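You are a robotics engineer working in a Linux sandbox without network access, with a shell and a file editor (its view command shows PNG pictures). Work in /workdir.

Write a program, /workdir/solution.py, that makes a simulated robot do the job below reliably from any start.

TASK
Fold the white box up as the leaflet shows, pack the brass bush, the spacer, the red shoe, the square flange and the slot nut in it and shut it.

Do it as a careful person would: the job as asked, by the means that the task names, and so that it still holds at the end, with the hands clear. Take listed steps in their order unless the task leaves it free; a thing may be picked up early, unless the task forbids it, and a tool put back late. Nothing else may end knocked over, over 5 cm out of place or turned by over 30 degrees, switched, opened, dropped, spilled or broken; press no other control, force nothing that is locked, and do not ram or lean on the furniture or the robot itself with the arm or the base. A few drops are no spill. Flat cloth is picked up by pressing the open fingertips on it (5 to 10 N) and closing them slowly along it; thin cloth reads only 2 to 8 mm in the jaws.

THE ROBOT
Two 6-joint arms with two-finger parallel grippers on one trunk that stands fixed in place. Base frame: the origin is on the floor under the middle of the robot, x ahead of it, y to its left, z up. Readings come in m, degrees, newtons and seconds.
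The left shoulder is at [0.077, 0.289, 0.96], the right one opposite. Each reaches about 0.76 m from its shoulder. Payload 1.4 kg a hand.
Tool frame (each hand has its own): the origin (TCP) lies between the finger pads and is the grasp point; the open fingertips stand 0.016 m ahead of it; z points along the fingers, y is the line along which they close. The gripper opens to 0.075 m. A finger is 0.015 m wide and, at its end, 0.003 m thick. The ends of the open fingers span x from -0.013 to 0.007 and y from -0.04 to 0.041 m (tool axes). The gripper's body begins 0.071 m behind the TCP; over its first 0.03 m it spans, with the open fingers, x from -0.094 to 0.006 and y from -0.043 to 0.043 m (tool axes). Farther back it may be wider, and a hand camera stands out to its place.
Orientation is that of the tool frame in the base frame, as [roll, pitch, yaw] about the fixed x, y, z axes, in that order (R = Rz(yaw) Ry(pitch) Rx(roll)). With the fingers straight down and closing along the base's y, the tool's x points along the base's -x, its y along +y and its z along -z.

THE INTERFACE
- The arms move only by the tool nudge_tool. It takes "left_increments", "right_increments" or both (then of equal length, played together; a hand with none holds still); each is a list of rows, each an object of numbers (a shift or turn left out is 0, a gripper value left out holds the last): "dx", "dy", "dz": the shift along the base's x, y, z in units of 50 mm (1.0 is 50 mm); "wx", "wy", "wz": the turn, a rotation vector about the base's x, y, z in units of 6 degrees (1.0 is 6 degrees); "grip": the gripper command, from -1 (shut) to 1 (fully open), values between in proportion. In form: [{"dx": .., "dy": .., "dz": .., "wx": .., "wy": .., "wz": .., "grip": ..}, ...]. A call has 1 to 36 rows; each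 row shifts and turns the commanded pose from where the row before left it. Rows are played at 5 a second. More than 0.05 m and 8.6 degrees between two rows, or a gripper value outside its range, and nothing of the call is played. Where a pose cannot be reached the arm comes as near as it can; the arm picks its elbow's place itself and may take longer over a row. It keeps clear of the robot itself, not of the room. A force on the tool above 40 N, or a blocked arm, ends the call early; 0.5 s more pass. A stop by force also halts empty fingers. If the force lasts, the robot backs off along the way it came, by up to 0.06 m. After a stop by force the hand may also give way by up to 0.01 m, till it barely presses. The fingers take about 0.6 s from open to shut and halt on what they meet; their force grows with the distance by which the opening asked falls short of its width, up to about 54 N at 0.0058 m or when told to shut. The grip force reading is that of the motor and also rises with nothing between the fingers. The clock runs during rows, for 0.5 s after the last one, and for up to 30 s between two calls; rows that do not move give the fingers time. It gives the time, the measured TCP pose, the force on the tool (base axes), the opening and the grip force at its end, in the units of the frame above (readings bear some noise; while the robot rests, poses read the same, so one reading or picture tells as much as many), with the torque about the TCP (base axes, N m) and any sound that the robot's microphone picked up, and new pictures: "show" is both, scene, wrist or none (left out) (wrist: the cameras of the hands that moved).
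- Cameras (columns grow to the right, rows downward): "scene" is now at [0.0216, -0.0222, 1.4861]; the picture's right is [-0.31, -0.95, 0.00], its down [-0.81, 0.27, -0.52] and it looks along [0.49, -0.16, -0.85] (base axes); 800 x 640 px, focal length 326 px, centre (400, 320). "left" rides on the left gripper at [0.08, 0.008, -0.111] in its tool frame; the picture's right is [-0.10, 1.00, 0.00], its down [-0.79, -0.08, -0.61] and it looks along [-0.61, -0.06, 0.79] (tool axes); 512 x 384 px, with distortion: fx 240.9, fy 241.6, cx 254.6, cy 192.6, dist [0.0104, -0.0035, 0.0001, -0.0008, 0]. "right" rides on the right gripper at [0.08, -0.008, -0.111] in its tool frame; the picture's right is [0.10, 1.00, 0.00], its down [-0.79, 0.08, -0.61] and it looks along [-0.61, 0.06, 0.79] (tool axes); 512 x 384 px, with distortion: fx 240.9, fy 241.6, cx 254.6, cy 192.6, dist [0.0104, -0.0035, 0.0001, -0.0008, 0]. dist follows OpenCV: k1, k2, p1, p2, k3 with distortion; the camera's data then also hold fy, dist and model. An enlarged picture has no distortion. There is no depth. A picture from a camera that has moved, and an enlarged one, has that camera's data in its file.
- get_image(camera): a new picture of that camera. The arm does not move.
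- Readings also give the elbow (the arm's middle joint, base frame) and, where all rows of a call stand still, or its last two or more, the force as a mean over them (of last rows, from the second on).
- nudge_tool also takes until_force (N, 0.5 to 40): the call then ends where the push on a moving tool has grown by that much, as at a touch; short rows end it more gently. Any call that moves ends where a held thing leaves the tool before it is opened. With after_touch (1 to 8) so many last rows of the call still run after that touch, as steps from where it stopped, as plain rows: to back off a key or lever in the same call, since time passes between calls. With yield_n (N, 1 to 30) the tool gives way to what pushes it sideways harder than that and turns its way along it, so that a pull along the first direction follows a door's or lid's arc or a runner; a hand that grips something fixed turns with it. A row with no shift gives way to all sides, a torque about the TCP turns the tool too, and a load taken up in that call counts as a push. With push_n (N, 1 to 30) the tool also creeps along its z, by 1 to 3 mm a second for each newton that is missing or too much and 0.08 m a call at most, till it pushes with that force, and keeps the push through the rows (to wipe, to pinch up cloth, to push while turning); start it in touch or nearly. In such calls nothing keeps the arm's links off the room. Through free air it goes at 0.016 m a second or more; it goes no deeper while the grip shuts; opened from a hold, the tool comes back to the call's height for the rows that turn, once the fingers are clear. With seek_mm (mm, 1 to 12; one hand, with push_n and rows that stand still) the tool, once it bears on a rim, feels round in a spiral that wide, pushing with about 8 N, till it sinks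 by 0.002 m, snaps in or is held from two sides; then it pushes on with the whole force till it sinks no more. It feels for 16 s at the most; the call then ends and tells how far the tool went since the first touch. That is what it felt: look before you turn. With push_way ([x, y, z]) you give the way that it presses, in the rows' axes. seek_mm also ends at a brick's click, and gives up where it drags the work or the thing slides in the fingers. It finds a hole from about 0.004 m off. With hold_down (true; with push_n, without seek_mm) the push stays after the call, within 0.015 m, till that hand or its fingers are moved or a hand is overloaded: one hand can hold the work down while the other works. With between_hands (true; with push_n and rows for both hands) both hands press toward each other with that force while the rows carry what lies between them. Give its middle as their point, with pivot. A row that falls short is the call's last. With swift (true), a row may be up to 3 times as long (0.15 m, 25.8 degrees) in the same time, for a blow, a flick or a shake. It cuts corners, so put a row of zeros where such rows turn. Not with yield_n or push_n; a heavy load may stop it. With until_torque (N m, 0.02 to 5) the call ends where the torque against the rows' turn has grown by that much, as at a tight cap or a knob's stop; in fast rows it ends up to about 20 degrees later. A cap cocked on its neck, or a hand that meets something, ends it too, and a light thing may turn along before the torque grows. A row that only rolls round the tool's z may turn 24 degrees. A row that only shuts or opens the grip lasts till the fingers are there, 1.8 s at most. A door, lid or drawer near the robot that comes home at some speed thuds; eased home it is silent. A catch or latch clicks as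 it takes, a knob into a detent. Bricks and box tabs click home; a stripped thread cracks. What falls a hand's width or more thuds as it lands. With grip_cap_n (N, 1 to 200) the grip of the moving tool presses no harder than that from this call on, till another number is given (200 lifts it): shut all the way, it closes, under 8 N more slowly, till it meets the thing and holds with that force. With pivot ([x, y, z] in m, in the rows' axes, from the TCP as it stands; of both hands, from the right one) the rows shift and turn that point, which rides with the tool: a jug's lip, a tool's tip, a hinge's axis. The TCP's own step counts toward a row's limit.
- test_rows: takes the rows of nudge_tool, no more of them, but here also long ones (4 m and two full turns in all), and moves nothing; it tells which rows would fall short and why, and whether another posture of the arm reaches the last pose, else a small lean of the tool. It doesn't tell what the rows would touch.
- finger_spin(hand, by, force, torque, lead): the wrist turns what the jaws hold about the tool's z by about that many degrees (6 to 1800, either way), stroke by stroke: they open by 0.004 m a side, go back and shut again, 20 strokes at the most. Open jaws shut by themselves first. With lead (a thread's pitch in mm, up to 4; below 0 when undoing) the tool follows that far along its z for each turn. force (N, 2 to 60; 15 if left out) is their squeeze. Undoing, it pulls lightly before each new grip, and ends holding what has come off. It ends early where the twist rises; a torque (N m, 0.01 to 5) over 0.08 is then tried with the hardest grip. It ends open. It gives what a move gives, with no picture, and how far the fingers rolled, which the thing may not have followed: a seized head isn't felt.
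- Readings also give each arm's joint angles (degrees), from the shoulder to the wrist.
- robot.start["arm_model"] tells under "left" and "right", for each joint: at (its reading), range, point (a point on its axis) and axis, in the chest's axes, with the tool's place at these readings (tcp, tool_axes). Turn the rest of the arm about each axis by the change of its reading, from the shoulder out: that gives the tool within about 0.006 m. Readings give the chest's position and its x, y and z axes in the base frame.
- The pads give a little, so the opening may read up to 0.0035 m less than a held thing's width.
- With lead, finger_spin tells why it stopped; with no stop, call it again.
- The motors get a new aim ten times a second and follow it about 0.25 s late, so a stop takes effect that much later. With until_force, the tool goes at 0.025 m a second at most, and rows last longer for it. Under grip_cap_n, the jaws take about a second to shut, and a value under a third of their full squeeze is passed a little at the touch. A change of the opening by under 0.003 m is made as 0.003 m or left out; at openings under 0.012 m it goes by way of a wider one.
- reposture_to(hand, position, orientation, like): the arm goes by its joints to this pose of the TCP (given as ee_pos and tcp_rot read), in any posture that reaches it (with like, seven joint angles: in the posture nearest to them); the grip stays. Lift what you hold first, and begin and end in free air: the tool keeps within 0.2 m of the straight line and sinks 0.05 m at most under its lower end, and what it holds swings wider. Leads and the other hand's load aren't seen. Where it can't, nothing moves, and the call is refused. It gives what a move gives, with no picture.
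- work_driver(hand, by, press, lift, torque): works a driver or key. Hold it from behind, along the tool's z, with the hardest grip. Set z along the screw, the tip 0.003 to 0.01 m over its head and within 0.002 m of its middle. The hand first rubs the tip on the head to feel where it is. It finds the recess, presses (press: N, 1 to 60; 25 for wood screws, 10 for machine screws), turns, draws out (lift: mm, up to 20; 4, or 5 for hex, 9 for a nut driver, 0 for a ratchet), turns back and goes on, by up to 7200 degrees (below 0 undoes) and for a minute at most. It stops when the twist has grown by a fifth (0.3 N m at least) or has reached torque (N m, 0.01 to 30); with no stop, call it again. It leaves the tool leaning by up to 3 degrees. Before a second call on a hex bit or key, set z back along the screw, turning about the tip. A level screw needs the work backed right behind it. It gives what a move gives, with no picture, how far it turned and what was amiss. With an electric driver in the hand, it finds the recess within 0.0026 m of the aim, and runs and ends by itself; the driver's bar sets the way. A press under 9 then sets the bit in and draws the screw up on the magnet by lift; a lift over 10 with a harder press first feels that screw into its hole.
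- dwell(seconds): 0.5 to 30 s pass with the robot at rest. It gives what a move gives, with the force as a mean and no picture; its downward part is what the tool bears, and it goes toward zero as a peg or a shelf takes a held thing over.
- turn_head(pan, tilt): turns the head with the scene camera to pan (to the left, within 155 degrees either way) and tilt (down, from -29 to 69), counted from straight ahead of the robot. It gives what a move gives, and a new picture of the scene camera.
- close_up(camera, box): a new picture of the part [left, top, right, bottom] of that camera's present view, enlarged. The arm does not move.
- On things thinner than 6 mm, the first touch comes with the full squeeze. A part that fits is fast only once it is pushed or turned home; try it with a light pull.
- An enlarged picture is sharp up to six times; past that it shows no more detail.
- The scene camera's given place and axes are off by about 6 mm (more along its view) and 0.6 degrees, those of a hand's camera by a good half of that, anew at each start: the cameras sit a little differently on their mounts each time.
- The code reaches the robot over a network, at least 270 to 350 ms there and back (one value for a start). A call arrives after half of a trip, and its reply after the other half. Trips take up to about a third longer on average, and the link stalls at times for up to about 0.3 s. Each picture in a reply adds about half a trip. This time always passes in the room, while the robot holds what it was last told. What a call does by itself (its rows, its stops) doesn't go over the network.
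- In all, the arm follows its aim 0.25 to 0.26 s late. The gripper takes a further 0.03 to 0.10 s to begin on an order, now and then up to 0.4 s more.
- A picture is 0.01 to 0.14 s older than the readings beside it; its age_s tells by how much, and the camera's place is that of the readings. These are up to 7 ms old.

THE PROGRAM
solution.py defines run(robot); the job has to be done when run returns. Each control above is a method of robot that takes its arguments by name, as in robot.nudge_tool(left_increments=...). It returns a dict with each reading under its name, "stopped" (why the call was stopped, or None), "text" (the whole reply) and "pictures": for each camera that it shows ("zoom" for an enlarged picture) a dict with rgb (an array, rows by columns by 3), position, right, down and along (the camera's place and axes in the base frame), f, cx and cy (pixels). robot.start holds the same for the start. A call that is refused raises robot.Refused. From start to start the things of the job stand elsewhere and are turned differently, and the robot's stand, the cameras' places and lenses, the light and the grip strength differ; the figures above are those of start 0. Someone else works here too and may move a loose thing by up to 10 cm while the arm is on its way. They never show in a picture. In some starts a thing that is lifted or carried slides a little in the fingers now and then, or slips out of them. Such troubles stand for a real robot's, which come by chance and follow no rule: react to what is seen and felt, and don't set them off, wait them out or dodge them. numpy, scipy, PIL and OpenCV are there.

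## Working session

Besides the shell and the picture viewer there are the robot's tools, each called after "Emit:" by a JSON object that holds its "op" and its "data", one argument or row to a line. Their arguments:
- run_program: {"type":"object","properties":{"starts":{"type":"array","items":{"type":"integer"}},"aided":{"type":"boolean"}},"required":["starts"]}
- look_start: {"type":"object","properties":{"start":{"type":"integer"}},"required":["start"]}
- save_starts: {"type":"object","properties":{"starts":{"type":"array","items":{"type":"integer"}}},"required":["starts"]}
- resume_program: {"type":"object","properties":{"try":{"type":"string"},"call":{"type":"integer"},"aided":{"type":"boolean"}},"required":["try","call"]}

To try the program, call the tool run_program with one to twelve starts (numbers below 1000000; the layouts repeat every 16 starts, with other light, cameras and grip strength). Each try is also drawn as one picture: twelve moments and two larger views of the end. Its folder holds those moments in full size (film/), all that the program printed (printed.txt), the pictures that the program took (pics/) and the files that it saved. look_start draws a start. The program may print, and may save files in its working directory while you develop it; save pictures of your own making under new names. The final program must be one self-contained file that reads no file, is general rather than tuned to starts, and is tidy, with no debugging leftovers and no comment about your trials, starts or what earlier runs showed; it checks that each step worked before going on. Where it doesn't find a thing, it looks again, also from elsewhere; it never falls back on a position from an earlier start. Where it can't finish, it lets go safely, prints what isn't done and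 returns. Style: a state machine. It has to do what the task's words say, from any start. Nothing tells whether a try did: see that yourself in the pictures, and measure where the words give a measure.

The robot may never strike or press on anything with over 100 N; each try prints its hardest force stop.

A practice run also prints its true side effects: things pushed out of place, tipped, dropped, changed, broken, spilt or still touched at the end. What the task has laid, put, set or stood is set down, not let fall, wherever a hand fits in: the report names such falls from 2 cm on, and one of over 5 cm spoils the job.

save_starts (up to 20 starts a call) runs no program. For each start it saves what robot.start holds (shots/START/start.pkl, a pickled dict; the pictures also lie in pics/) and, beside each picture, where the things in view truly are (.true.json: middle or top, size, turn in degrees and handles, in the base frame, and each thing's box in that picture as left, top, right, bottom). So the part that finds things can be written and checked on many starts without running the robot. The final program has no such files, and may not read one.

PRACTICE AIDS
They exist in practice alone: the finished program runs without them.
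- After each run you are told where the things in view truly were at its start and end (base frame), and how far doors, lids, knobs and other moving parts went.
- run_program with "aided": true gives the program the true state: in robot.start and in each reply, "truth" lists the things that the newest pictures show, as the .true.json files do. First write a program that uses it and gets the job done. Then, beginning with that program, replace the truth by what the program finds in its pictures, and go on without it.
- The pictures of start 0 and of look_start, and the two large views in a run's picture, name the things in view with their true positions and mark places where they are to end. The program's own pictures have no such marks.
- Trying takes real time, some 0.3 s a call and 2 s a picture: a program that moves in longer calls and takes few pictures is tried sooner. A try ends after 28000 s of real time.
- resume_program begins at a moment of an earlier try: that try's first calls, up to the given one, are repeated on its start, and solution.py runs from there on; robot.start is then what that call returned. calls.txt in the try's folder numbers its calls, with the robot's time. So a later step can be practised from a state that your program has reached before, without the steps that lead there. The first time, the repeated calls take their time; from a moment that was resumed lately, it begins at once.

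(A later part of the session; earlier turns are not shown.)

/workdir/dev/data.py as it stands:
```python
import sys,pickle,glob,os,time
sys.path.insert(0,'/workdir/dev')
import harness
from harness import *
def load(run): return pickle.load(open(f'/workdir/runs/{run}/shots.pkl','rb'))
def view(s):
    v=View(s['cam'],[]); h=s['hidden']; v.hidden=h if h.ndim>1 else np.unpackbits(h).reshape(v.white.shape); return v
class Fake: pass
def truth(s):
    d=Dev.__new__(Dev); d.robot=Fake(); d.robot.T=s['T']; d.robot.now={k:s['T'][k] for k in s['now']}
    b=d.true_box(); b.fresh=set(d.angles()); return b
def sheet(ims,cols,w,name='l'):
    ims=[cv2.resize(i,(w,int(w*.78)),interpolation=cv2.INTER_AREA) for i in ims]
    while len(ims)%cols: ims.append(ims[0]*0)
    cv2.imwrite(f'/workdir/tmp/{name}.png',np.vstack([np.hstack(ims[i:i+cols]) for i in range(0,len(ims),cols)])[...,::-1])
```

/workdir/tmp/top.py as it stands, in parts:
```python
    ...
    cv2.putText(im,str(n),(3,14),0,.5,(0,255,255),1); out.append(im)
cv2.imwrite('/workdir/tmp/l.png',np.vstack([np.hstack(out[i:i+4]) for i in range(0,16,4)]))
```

Emit:
{"op": "run_program", "data": {
  "starts": [1012,1016,1017,1023]
}}

```text
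start 1012: the program ran to its end; ended at 1444 s after 593 calls; force stops 0; side effects: none; picture: runs/126_start1012/film.png
truly, at the start (base frame, m): white box middle [0.4, -0.234, 0.741], turned 169.0 degrees; brass bush middle [0.293, 0.005, 0.75], turned -76.0 degrees; white box inside top [0.4, -0.236, 0.743], turned 169.0 degrees; spacer middle [0.512, 0.018, 0.748], turned 39.0 degrees; red shoe middle [0.334, 0.157, 0.749], turned -148.0 degrees; square flange middle [0.425, 0.105, 0.748], turned -87.0 degrees; slot nut middle [0.512, 0.094, 0.75], turned -40.0 degrees; white box right front ear middle [0.312, -0.107, 0.741], turned to -0.0 degrees (shut 90.0, open 0.0); black collet nut middle [0.339, 0.444, 0.752], turned 0.0 degrees; white box right side middle [0.291, -0.212, 0.741], turned to 0.0 degrees (shut 90.0, open 0.0); black collet nut middle [0.339, 0.529, 0.752], turned 0.0 degrees; white box front wall middle [0.421, -0.13, 0.741], turned to -0.0 degrees (shut 90.0, open 0.0); black collet nut middle [0.339, 0.359, 0.752], turned 0.0 degrees; white box wall top middle [0.426, -0.103, 0.741], turned to -0.0 degrees (shut 90.0, open 0.0); white box inner wall middle [0.432, -0.076, 0.741], turned to 0.0 degrees (shut 90.0, open 0.0); spring collet middle [0.459, 0.414, 0.762], turned 0.0 degrees
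truly, at the end (base frame, m): white box middle [0.394, -0.101, 0.741], turned 177.0 degrees; brass bush middle [0.349, -0.127, 0.753], turned -15.0 degrees; white box inside top [0.394, -0.103, 0.743], turned 177.0 degrees; spacer middle [0.438, -0.132, 0.751], turned 0.0 degrees; red shoe middle [0.361, -0.066, 0.752], turned 177.0 degrees; square flange middle [0.436, -0.072, 0.751], turned -93.0 degrees; slot nut middle [0.393, -0.131, 0.753], turned -3.0 degrees; black collet nut middle [0.339, 0.529, 0.752], turned 0.0 degrees; black collet nut middle [0.339, 0.444, 0.752], turned 0.0 degrees; black collet nut middle [0.339, 0.359, 0.752], turned 0.0 degrees; spring collet middle [0.459, 0.414, 0.762], turned 0.0 degrees; spring collet middle [0.459, 0.359, 0.762], turned 0.0 degrees; collet stand middle [0.459, 0.359, 0.748], turned -90.0 degrees; spring collet middle [0.459, 0.304, 0.762], turned 0.0 degrees; countersink middle [0.559, 0.414, 0.788], turned 0.0 degrees; edge finder middle [0.559, 0.359, 0.801], turned 0.0 degrees
truly, parts that move: white box right front ear turns from 90 (shut) to 0 (open) degrees: -0 at the start, -78.9 to 153.3 on the way, 89.6 at the end; white box right side turns from 90 (shut) to 0 (open) degrees: 0 at the start, 0 to 161.3 on the way, 89.5 at the end; white box front wall turns from 90 (shut) to 0 (open) degrees: -0 at the start, -0.2 to 90.5 on the way, 89.4 at the end; white box wall top turns from 90 (shut) to 0 (open) degrees: -0 at the start, -0 to 137.7 on the way, 89.8 at the end; white box inner wall turns from 90 (shut) to 0 (open) degrees: 0 at the start, 0 to 108.7 on the way, 89.5 at the end; white box right back ear turns from 90 (shut) to 0 (open) degrees: 0 at the start, -78.8 to 161.6 on the way, 89.4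 at the end; white box right lid wing turns from 90 (shut) to 0 (open) degrees: 0 at the start, 0 to 172 on the way, 97.4 at the end; white box lid flap turns from 90 (shut) to 0 (open) degrees: 0 at the start, 0 to 118.9 on the way, 86.2 at the end

start 1016: the program ran to its end; ended at 1270 s after 499 calls; force stops 0; side effects: none; picture: runs/126_start1016/film.png
truly, at the start (base frame, m): white box middle [0.506, -0.106, 0.741], turned -178.0 degrees; brass bush middle [0.606, 0.321, 0.75], turned -106.0 degrees; white box inside top [0.506, -0.108, 0.743], turned -178.0 degrees; spacer middle [0.714, 0.116, 0.748], turned 42.0 degrees; red shoe middle [0.415, 0.295, 0.749], turned 159.0 degrees; square flange middle [0.524, 0.138, 0.748], turned -120.0 degrees; slot nut middle [0.506, 0.213, 0.75], turned -136.0 degrees; black collet nut middle [0.389, 0.544, 0.752], turned 0.0 degrees; white box right side middle [0.395, -0.11, 0.741], turned to 0.0 degrees (shut 90.0, open 0.0); white box right front ear middle [0.392, -0.002, 0.741], turned to -0.0 degrees (shut 90.0, open 0.0); black collet nut middle [0.389, 0.629, 0.752], turned 0.0 degrees; black collet nut middle [0.389, 0.459, 0.752], turned 0.0 degrees; white box right back ear middle [0.399, -0.215, 0.741], turned to 0.0 degrees (shut 90.0, open 0.0); white box front wall middle [0.503, 0.0, 0.741], turned to -0.0 degrees (shut 90.0, open 0.0); white box wall top middle [0.502, 0.028, 0.741], turned to -0.0 degrees (shut 90.0, open 0.0); spring collet middle [0.509, 0.514, 0.762], turned 0.0 degrees
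truly, at the end (base frame, m): white box middle [0.419, -0.092, 0.741], turned -179.0 degrees; brass bush middle [0.375, -0.123, 0.753], turned -158.0 degrees; white box inside top [0.419, -0.094, 0.743], turned -179.0 degrees; spacer middle [0.465, -0.121, 0.751], turned 90.0 degrees; red shoe middle [0.381, -0.06, 0.752], turned -180.0 degrees; square flange middle [0.457, -0.059, 0.751], turned -179.0 degrees; slot nut middle [0.42, -0.121, 0.753], turned -179.0 degrees; black collet nut middle [0.389, 0.544, 0.752], turned 0.0 degrees; black collet nut middle [0.389, 0.459, 0.752], turned 0.0 degrees; black collet nut middle [0.389, 0.629, 0.752], turned 0.0 degrees; spring collet middle [0.509, 0.514, 0.762], turned 0.0 degrees; spring collet middle [0.509, 0.459, 0.762], turned 0.0 degrees; spring collet middle [0.509, 0.404, 0.762], turned 0.0 degrees; collet stand middle [0.509, 0.459, 0.748], turned -90.0 degrees; countersink middle [0.609, 0.514, 0.788], turned 0.0 degrees; edge finder middle [0.609, 0.459, 0.801], turned 0.0 degrees
truly, parts that move: white box right side turns from 90 (shut) to 0 (open) degrees: 0 at the start, 0 to 161.5 on the way, 89.5 at the end; white box right front ear turns from 90 (shut) to 0 (open) degrees: -0 at the start, -78.8 to 153.1 on the way, 89.6 at the end; white box right back ear turns from 90 (shut) to 0 (open) degrees: 0 at the start, -78.9 to 160.1 on the way, 89.4 at the end; white box front wall turns from 90 (shut) to 0 (open) degrees: -0 at the start, -0.2 to 90.6 on the way, 89.5 at the end; white box wall top turns from 90 (shut) to 0 (open) degrees: -0 at the start, -0 to 127.6 on the way, 89.8 at the end; white box inner wall turns from 90 (shut) to 0 (open) degrees: 0 at the start, 0 to 109.6 on the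 way, 90.7 at the end; white box back wall turns from 90 (shut) to 0 (open) degrees: -0 at the start, -0.5 to 90.5 on the way, 87.3 at the end; white box right lid wing turns from 90 (shut) to 0 (open) degrees: 0 at the start, 0 to 172 on the way, 97.5 at the end

start 1017: the program ran to its end; ended at 1389 s after 563 calls; force stops 0; side effects: none; picture: runs/126_start1017/film.png
truly, at the start (base frame, m): white box middle [0.522, -0.107, 0.741], turned 155.0 degrees; brass bush middle [0.666, 0.275, 0.75], turned 76.0 degrees; white box inside top [0.521, -0.109, 0.743], turned 155.0 degrees; spacer middle [0.654, 0.152, 0.748], turned 122.0 degrees; red shoe middle [0.502, 0.118, 0.749], turned 6.0 degrees; square flange middle [0.41, 0.153, 0.748], turned -100.0 degrees; slot nut middle [0.411, 0.051, 0.75], turned 98.0 degrees; white box right back ear middle [0.377, -0.157, 0.741], turned to 0.0 degrees (shut 90.0, open 0.0); white box right front ear middle [0.466, 0.037, 0.741], turned to -0.0 degrees (shut 90.0, open 0.0); white box right side middle [0.421, -0.061, 0.741], turned to 0.0 degrees (shut 90.0, open 0.0); white box right lid wing middle [0.343, -0.257, 0.741], turned to 0.0 degrees (shut 90.0, open 0.0); black collet nut middle [0.439, 0.409, 0.752], turned 0.0 degrees; spring collet middle [0.559, 0.354, 0.762], turned 0.0 degrees; white box back wall middle [0.478, -0.204, 0.741], turned to -0.0 degrees (shut 90.0, open 0.0); white box inner wall middle [0.589, 0.04, 0.741], turned to 0.0 degrees (shut 90.0, open 0.0); white box wall top middle [0.578, 0.015, 0.741], turned to -0.0 degrees (shut 90.0, open 0.0)
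truly, at the end (base frame, m): white box middle [0.432, -0.104, 0.741], turned -179.0 degrees; brass bush middle [0.394, -0.137, 0.753], turned 30.0 degrees; white box inside top [0.432, -0.106, 0.743], turned -179.0 degrees; spacer middle [0.478, -0.132, 0.751], turned 137.0 degrees; red shoe middle [0.396, -0.073, 0.752], turned 1.0 degrees; square flange middle [0.47, -0.073, 0.751], turned 1.0 degrees; slot nut middle [0.436, -0.135, 0.753], turned 91.0 degrees; black collet nut middle [0.439, 0.494, 0.752], turned 0.0 degrees; black collet nut middle [0.439, 0.579, 0.752], turned 0.0 degrees; black collet nut middle [0.439, 0.409, 0.752], turned 0.0 degrees; spring collet middle [0.559, 0.464, 0.762], turned 0.0 degrees; spring collet middle [0.559, 0.409, 0.762], turned 0.0 degrees; collet stand middle [0.559, 0.409, 0.748], turned -90.0 degrees; spring collet middle [0.559, 0.354, 0.762], turned 0.0 degrees; white box right back ear middle [0.375, -0.184, 0.766], turned to 89.4 degrees (shut 90.0, open 0.0); white box back wall middle [0.434, -0.187, 0.766], turned to 87.5 degrees (shut 90.0, open 0.0)
truly, parts that move: white box right back ear turns from 90 (shut) to 0 (open) degrees: 0 at the start, -78.9 to 160.3 on the way, 89.4 at the end; white box right front ear turns from 90 (shut) to 0 (open) degrees: -0 at the start, -78.9 to 151.6 on the way, 89.6 at the end; white box right side turns from 90 (shut) to 0 (open) degrees: 0 at the start, 0 to 161.5 on the way, 90.1 at the end; white box right lid wing turns from 90 (shut) to 0 (open) degrees: 0 at the start, 0 to 172 on the way, 95.6 at the end; white box back wall turns from 90 (shut) to 0 (open) degrees: -0 at the start, -0.5 to 90.5 on the way, 87.5 at the end; white box inner wall turns from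 90 (shut) to 0 (open) degrees: 0 at the start, -0.2 to 109.4 on the way, 89.2 at the end; white box wall top turns from 90 (shut) to 0 (open) degrees: -0 at the start, -0 to 138 on the way, 91.3 at the end; white box lid turns from 90 (shut) to 0 (open) degrees: 0 at the start, -0.2 to 93.4 on the way, 93.4 at the end

start 1023: the program ran to its end; ended at 1792 s after 753 calls; force stops 0; side effects: none; picture: runs/126_start1023/film.png
truly, at the start (base frame, m): white box middle [0.472, -0.233, 0.741], turned 158.0 degrees; brass bush middle [0.558, 0.155, 0.75], turned -80.0 degrees; white box inside top [0.471, -0.235, 0.743], turned 158.0 degrees; spacer middle [0.603, 0.045, 0.748], turned -55.0 degrees; red shoe middle [0.283, -0.074, 0.749], turned -85.0 degrees; square flange middle [0.473, 0.001, 0.748], turned -108.0 degrees; slot nut middle [0.484, 0.086, 0.75], turned 11.0 degrees; black collet nut middle [0.339, 0.479, 0.752], turned 0.0 degrees; black collet nut middle [0.339, 0.394, 0.752], turned 0.0 degrees; spring collet middle [0.459, 0.364, 0.762], turned 0.0 degrees; white box right side middle [0.369, -0.192, 0.741], turned to 0.0 degrees (shut 90.0, open 0.0); black collet nut middle [0.339, 0.309, 0.752], turned 0.0 degrees; white box right front ear middle [0.41, -0.092, 0.741], turned to -0.0 degrees (shut 90.0, open 0.0); white box right back ear middle [0.329, -0.29, 0.741], turned to 0.0 degrees (shut 90.0, open 0.0); spring collet middle [0.459, 0.309, 0.762], turned 0.0 degrees; countersink middle [0.559, 0.364, 0.788], turned 0.0 degrees
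truly, at the end (base frame, m): white box middle [0.392, -0.102, 0.741], turned 179.0 degrees; brass bush middle [0.348, -0.131, 0.753], turned -101.0 degrees; white box inside top [0.392, -0.103, 0.743], turned 179.0 degrees; spacer middle [0.438, -0.134, 0.751], turned -42.0 degrees; red shoe middle [0.356, -0.069, 0.752], turned -1.0 degrees; square flange middle [0.434, -0.071, 0.751], turned -1.0 degrees; slot nut middle [0.391, -0.135, 0.753], turned -2.0 degrees; black collet nut middle [0.339, 0.479, 0.752], turned 0.0 degrees; black collet nut middle [0.339, 0.394, 0.752], turned 0.0 degrees; yellow marker ring middle [0.339, 0.699, 0.747], turned 0.0 degrees; black collet nut middle [0.339, 0.309, 0.752], turned 0.0 degrees; spring collet middle [0.459, 0.364, 0.762], turned 0.0 degrees; spring collet middle [0.459, 0.309, 0.762], turned 0.0 degrees; collet stand middle [0.459, 0.309, 0.748], turned -90.0 degrees; countersink middle [0.559, 0.364, 0.788], turned 0.0 degrees; white box right back ear middle [0.332, -0.18, 0.766], turned to 89.5 degrees (shut 90.0, open 0.0)
truly, parts that move: white box right side turns from 90 (shut) to 0 (open) degrees: 0 at the start, 0 to 161.5 on the way, 90.2 at the end; white box right front ear turns from 90 (shut) to 0 (open) degrees: -0 at the start, -78.8 to 152.1 on the way, 89.6 at the end; white box right back ear turns from 90 (shut) to 0 (open) degrees: 0 at the start, -78.8 to 161.9 on the way, 89.5 at the end; white box front wall turns from 90 (shut) to 0 (open) degrees: 0 at the start, -0.2 to 90.5 on the way, 89.5 at the end; white box back wall turns from 90 (shut) to 0 (open) degrees: -0 at the start, -0.6 to 90.5 on the way, 87.4 at the end; white box wall top turns from 90 (shut) to 0 (open) degrees: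 -0 at the start, -0 to 139.3 on the way, 90.3 at the end; white box right lid wing turns from 90 (shut) to 0 (open) degrees: 0 at the start, 0 to 172 on the way, 97.3 at the end; white box lid flap turns from 90 (shut) to 0 (open) degrees: -0 at the start, -0 to 111.4 on the way, 83.7 at the end
make_room: what the jaws held has slipped out
fold_sides: the near does not stay bent
pack: what the jaws held has slipped out
```

View /workdir/runs/126_start1012/film.png

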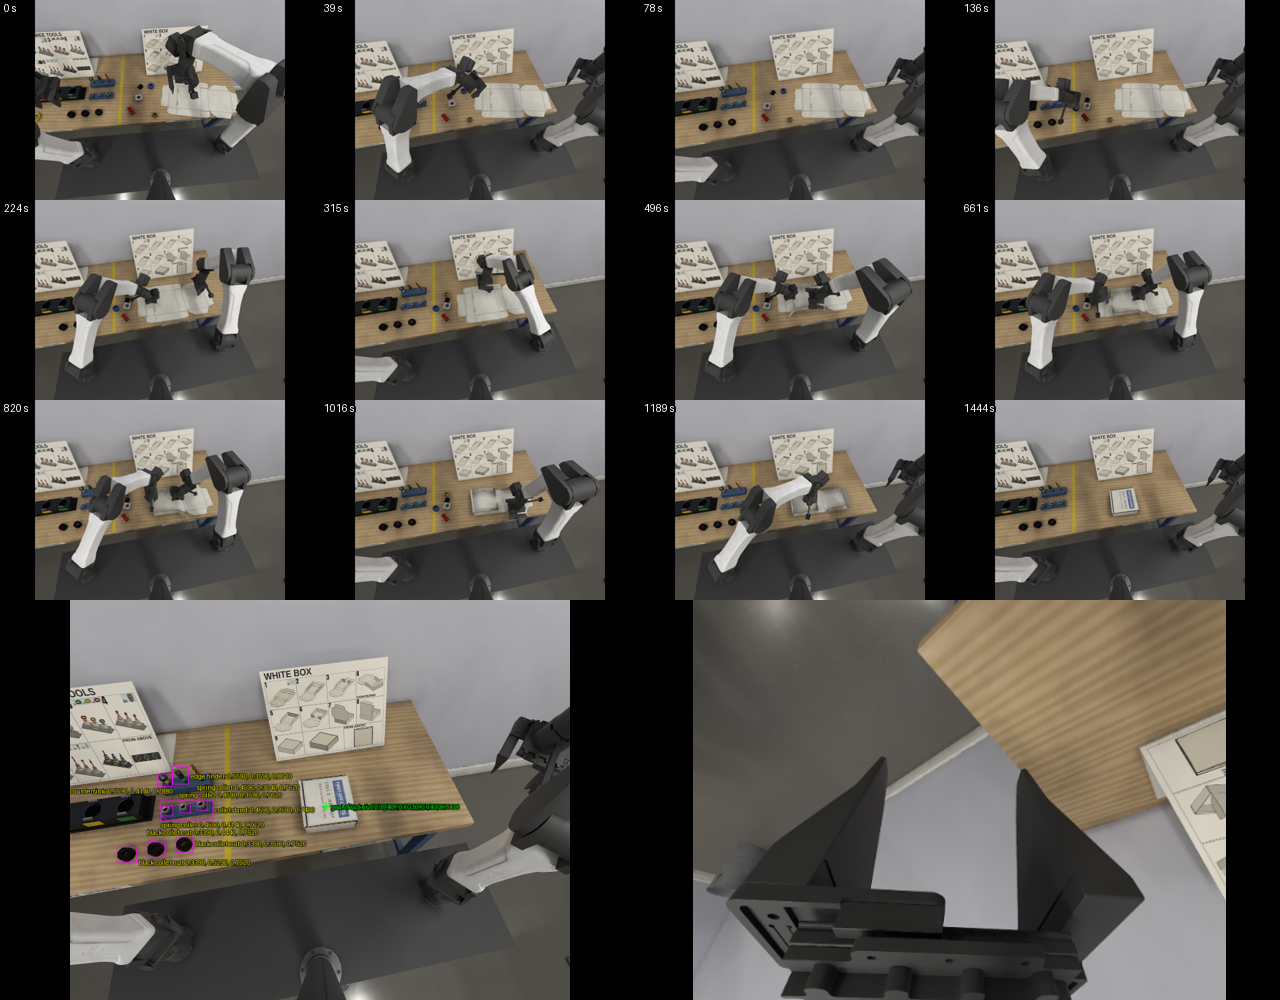

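```bash
cd /workdir; ls runs/126_start1012 runs/126_start1012/film; ls runs/126_start1012/pics | tail -4; cat dev/fin.py; tail -3 runs/126_start1012/calls.txt | cut -c1-200
```

```text
runs/126_start1012:
calls.txt
film
film.png
pics
printed.txt
solution.py

runs/126_start1012/film:
00_0s.png
01_39s.png
02_78s.png
03_136s.png
04_224s.png
05_315s.png
06_496s.png
07_661s.png
08_820s.png
09_1016s.png
10_1189s.png
11_1444s.png
648_zoom.json
648_zoom.png
653_zoom.json
653_zoom.png
from data import *
ims=[]
for r in sys.argv[1:]:
  for d in sorted(glob.glob(f'/workdir/runs/{r}*')):
    S=load(os.path.basename(d)); s=S[-1]; T=s['T']
    print(os.path.basename(d),{SHORT.get(TRUE[n],TRUE[n]):(round(T[n]['now']),'*'*(n in s['now'])) for n in('back wall','lid','lid flap','left lid wing','right lid wing')},{k:round(s['box'][2][k]) for k in('back','lid','tuck')},s['now'][:30] if 0 else '')
    ims.append(s['cam']['rgb'])
sheet(ims,min(len(ims),4),400 if len(ims)>2 else 640)
591 1437.2 s nudge_tool
592 1442.9 s nudge_tool
593 1443.2 s close_up
```

```bash
cd /workdir; cat > dev/last.py <<'EOF'
import sys,glob,os,cv2,numpy as np
ims=[]
for r in sys.argv[1:]:
  for d in sorted(glob.glob(f'/workdir/runs/{r}*')):
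    f=sorted(glob.glob(d+'/pics/*_zoom.png'),key=lambda p:int(os.path.basename(p).split('_')[0]))[-1]
    im=cv2.imread(f); h,w=im.shape[:2]; im=im[int(h*.2):int(h*.8),int(w*.12):int(w*.68)]; im=cv2.resize(im,(400,343))
    cv2.putText(im,os.path.basename(d)[9:],(5,20),0,.6,(0,0,255),2); ims.append(im)
while len(ims)%4: ims.append(ims[0]*0)
cv2.imwrite('/workdir/tmp/l.png',np.vstack([np.hstack(ims[i:i+4]) for i in range(0,len(ims),4)]))
EOF
python3 dev/last.py 126; ls runs/126_start1023/pics | wc -l
```

```text
392
```

View /workdir/tmp/l.png

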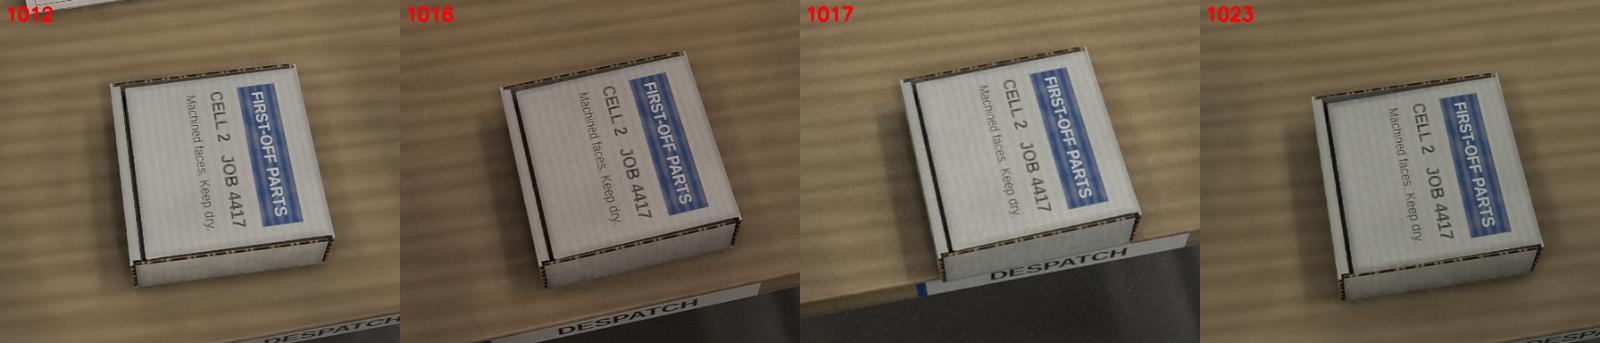

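```bash
cd /workdir; ls tmp | head -80; ls runs | head -5; ls runs/001*/pics | head -20
```

```text
cal.pkl
cal.py
cal2.py
cal3.py
crops.py
fing.py
geo.py
l.png
log.txt
m.png
m.py
m0.png
m1.png
mont.py
r2.py
reach.py
res.py
saves.pkl
shots.pkl
stiff.py
t1.py
top.py
002_start1
003_start0
004_start0
005_start0
006_start7ls: cannot access 'runs/001*/pics': No such file or directory
```

```bash
cd /workdir; ls runs/002_start1/pics runs/003_start0/pics | head -40; ls; ls dev | head -80
```

```text
runs/002_start1/pics:
000_left.json
000_left.png
000_right.json
000_right.png
000_scene.json
000_scene.png

runs/003_start0/pics:
000_left.json
000_left.png
000_right.json
000_right.png
000_scene.json
000_scene.png
dev
pics
runs
shots
solution.py
start0
tmp
__pycache__
brief.sh
build.py
c_vision_114.bak
core.py
data.py
e_job_072.bak
e_job_094.bak
e_job_103.bak
exp.py
f_job_094.bak
f_job_103.bak
f_job_106.bak
fake.py
fin.py
fricplot.py
harness.py
job.py
kin.py
last.py
layout.py
rows.py
sheet.py
show.sh
sol_v1.py
src
src_bak_1115
src_bak_1130
sub.py
t1.py
t2.py
t3.py
t4.py
t5.py
t6.py
t7.py
t8.py
th7.pkl
vis.py
x1.py
```

```bash
cd /workdir; ls pics | head; ls runs/004_start0/pics runs/005_start0/pics | head -30
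```

```text
runs/004_start0/pics:
000_left.json
000_left.png
000_right.json
000_right.png
000_scene.json
000_scene.png
001_scene.json
001_scene.png
002_zoom.json
002_zoom.png
003_zoom.json
003_zoom.png
004_zoom.json
004_zoom.png
005_zoom.json
005_zoom.png
006_zoom.json
006_zoom.png
007_zoom.json
007_zoom.png

runs/005_start0/pics:
000_left.json
000_left.png
000_right.json
000_right.png
000_scene.json
000_scene.png
036_zoom.json
```

```bash
cd /workdir; python3 - <<'EOF'
import cv2,glob,numpy as np
fs=sorted(glob.glob('runs/004_start0/pics/00[2-9]_zoom.png'))
print(fs)
ims=[cv2.resize(cv2.imread(f),(400,320)) for f in fs]
while len(ims)%4: ims.append(ims[0]*0)
cv2.imwrite('tmp/l.png',np.vstack([np.hstack(ims[i:i+4]) for i in range(0,len(ims),4)]))
EOF
```

```text
['runs/004_start0/pics/002_zoom.png', 'runs/004_start0/pics/003_zoom.png', 'runs/004_start0/pics/004_zoom.png', 'runs/004_start0/pics/005_zoom.png', 'runs/004_start0/pics/006_zoom.png', 'runs/004_start0/pics/007_zoom.png']
```

View /workdir/tmp/l.png

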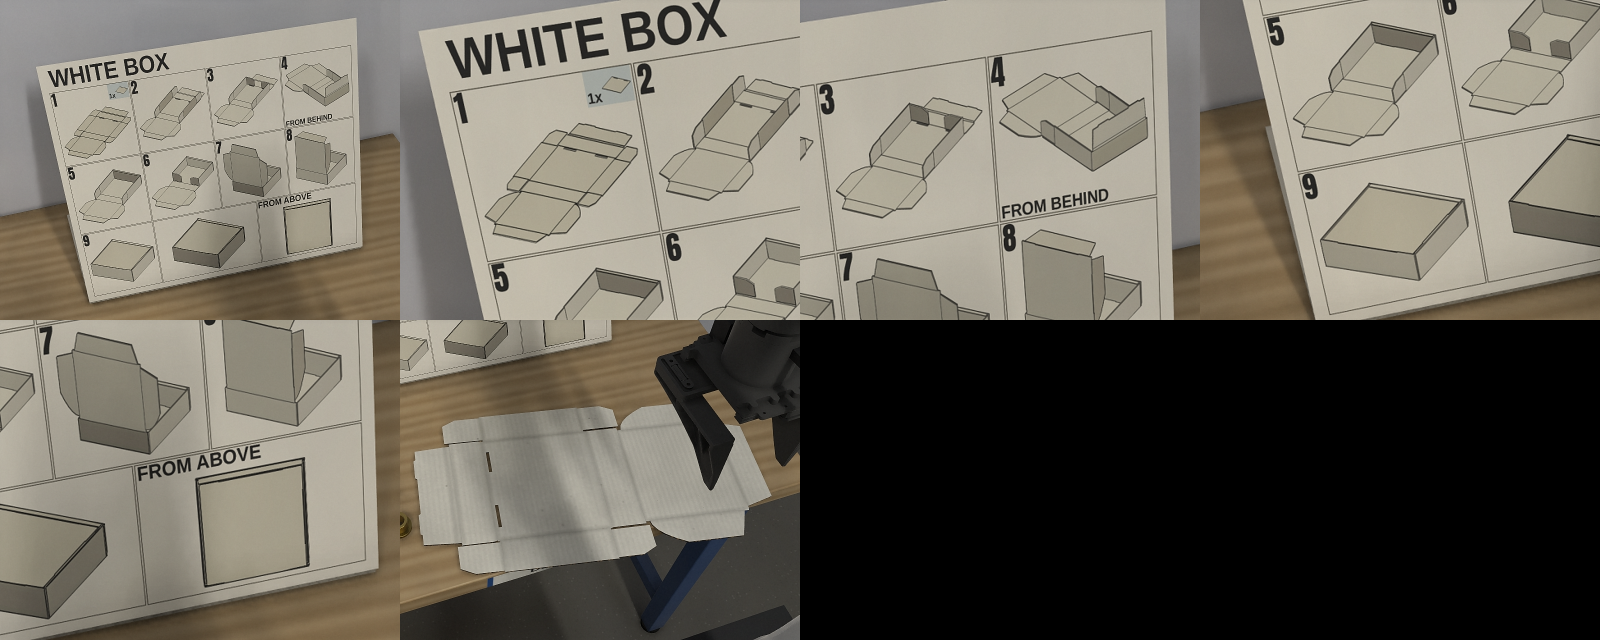

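```bash
cd /workdir/runs; grep -h "SETBACK" 11[4-9]*/log.txt 12[0-2]*/log.txt | sed 's/SETBACK //' | cut -c1-70 | sort | uniq -c | sort -rn | head -20; echo; sed -n '/== shut/,/== tuck_in/p' 122_start53/log.txt | cut -c1-170; echo; grep -h "^route" 12[0-2]*/log.txt | grep -c right;  grep -h "^route" 12[0-2]*/log.txt | grep -c left; grep "^route" 11[6-9]*/log.txt 12[0-2]*/log.txt | grep right | cut -c1-100
```

```text
      8 what the jaws held has slipped out
      6 the tabs have not clicked home
      6 the box is not seen as it should be
      5 the brass bush is no longer in its place
      4 a move was stopped (left hand out of reach, approached as far as the a
      3 the left arm cannot reach far enough
      3 the box has left its place
      3 no hand can bring the remaining parts into the box
      3 a move was stopped (stopped in row 2 (left hand): the force on the too
      2 a move was stopped (stopped in row 7 (left hand): the force on the too
      2 a move was stopped (stopped in row 6 (right hand): the force on the to
      2 a move was stopped (stopped in row 4 (right hand): the force on the to
      2 a move was stopped (right hand out of reach, approached as far as the 
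      1 the spacer is no longer in its place
      1 the red shoe is no longer in its place
      1 a move was stopped (stopped in row 2 (right hand): the force on the to

== shut 473 1172.1
475 by l [ 414.3 -107.4] 3.6 [0.97] box[ 0 10  1] 0  | 
476 clamp:1084 l [-1 73  6] [-1 82  6] g9.2/12 F [ 0  0 -1] ft3 box[0 9 1] 0 top=84  
477 clamp:1087 l [ 1 81  7] [ 1 72  8] g9.2/12 F [  0   0 -18] ft18 box[0 9 1] 0   
479 by r [ 412.1 -104.7] 3.8 [0.92] box[2 7 1] 0  | 
480 lift_lid:1627 r [  80 -235   17] g2.8/10 F [ 0  0 -3] ft2 box[2 7 1] 0 fW=96  
481 lift_lid:1628 r [  80 -138  137] g3.2/10 F [0 3 1] ft5 box[1 8 5] -1 tilt2 front=90 fW=94 lid=2  
482 lift_lid:1629 r [  62 -200   92] [  92 -200   94] g30.2/0 F [ 1 -1 -3] ft2 box[0 7 1] -2 front=90 fW=95 lid=8  
485 locate [ 411.1 -106.9] 2.4 [0.95] box[1 9 1] -0  | top~188/180
488 shut:1605 r [  1 -62 167] g0.0 F [ 0  1 -2] ft2 box[1 9 1] -0 top=85 lid=26  
489 unclamp:1091 l [ 2 64  6] [ 2 88  6] g24.2/0 F [ 0  0 -1] ft1 box[1 9 1] -0 inner=94  
490 unclamp:1092 l [  3 177  91] [  2 201  91] g24.2/0 F [0 0 0] ft3 box[1 9 1] -0   
491 shut:1609 r [ -2  27 101] g0.0 F [ 1  1 -4] ft3 box[1 9 1] -0 lid=64  
492 shut:1610 r [ -1 -96  55] [  0 -24  77] g75.0 F [ 0 -1 -1] ft2 box[1 9 1] -0 lid=67 back=88 fB=90 nB=90  
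493 locate [ 410.8 -106.5] 2.5 [0.87] box[2 8 1] -1  | 
494 shut:1613 r [  0 -87  38] [  0 -24  79] g75.0 F [ 0  0 -1] ft3 box[2 8 1] -1 lid=65  
495 locate [ 410.9 -106.6] 2.5 [0.88] box[2 9 1] -1  | 
== tuck_in 495 1244.3

5
82
116_start1/log.txt:route brass bush ('right', 21, 0, 19, -40) 1.9
116_start1/log.txt:route spacer ('right', 21, 0, 26, 4) 0.9
116_start1/log.txt:route slot nut ('right', 21, 0, -2, 4) 0.7
117_start32/log.txt:route spacer ('right', 28, 0, 23, -1) 2.6
117_start32/log.txt:route square flange ('right', 21, 0, 0, -1) 1.2
117_start32/log.txt:route slot nut ('right', 35, 90, 69, -1) 4.0
117_start38/log.txt:route red shoe ('right', 21, 0, 9, -40) 0.7
117_start38/log.txt:route red shoe ('right', 21, 0, 141, 2) 0.4
117_start41/log.txt:route slot nut ('right', 28, 0, -1, 3) 2.2
121_start43/log.txt:route slot nut ('right', 21, 0, 2, 20) 2.5
121_start43/log.txt:route spacer ('right', 21, 0, 24, 5) 0.5
121_start43/log.txt:route slot nut ('right', 21, 0, 20, 5) 0.8
121_start45/log.txt:route spacer ('right', 21, 0, 30, -2) 0.9
122_start50/log.txt:route spacer ('right', 41, 0, 42, -4) 2.1
```

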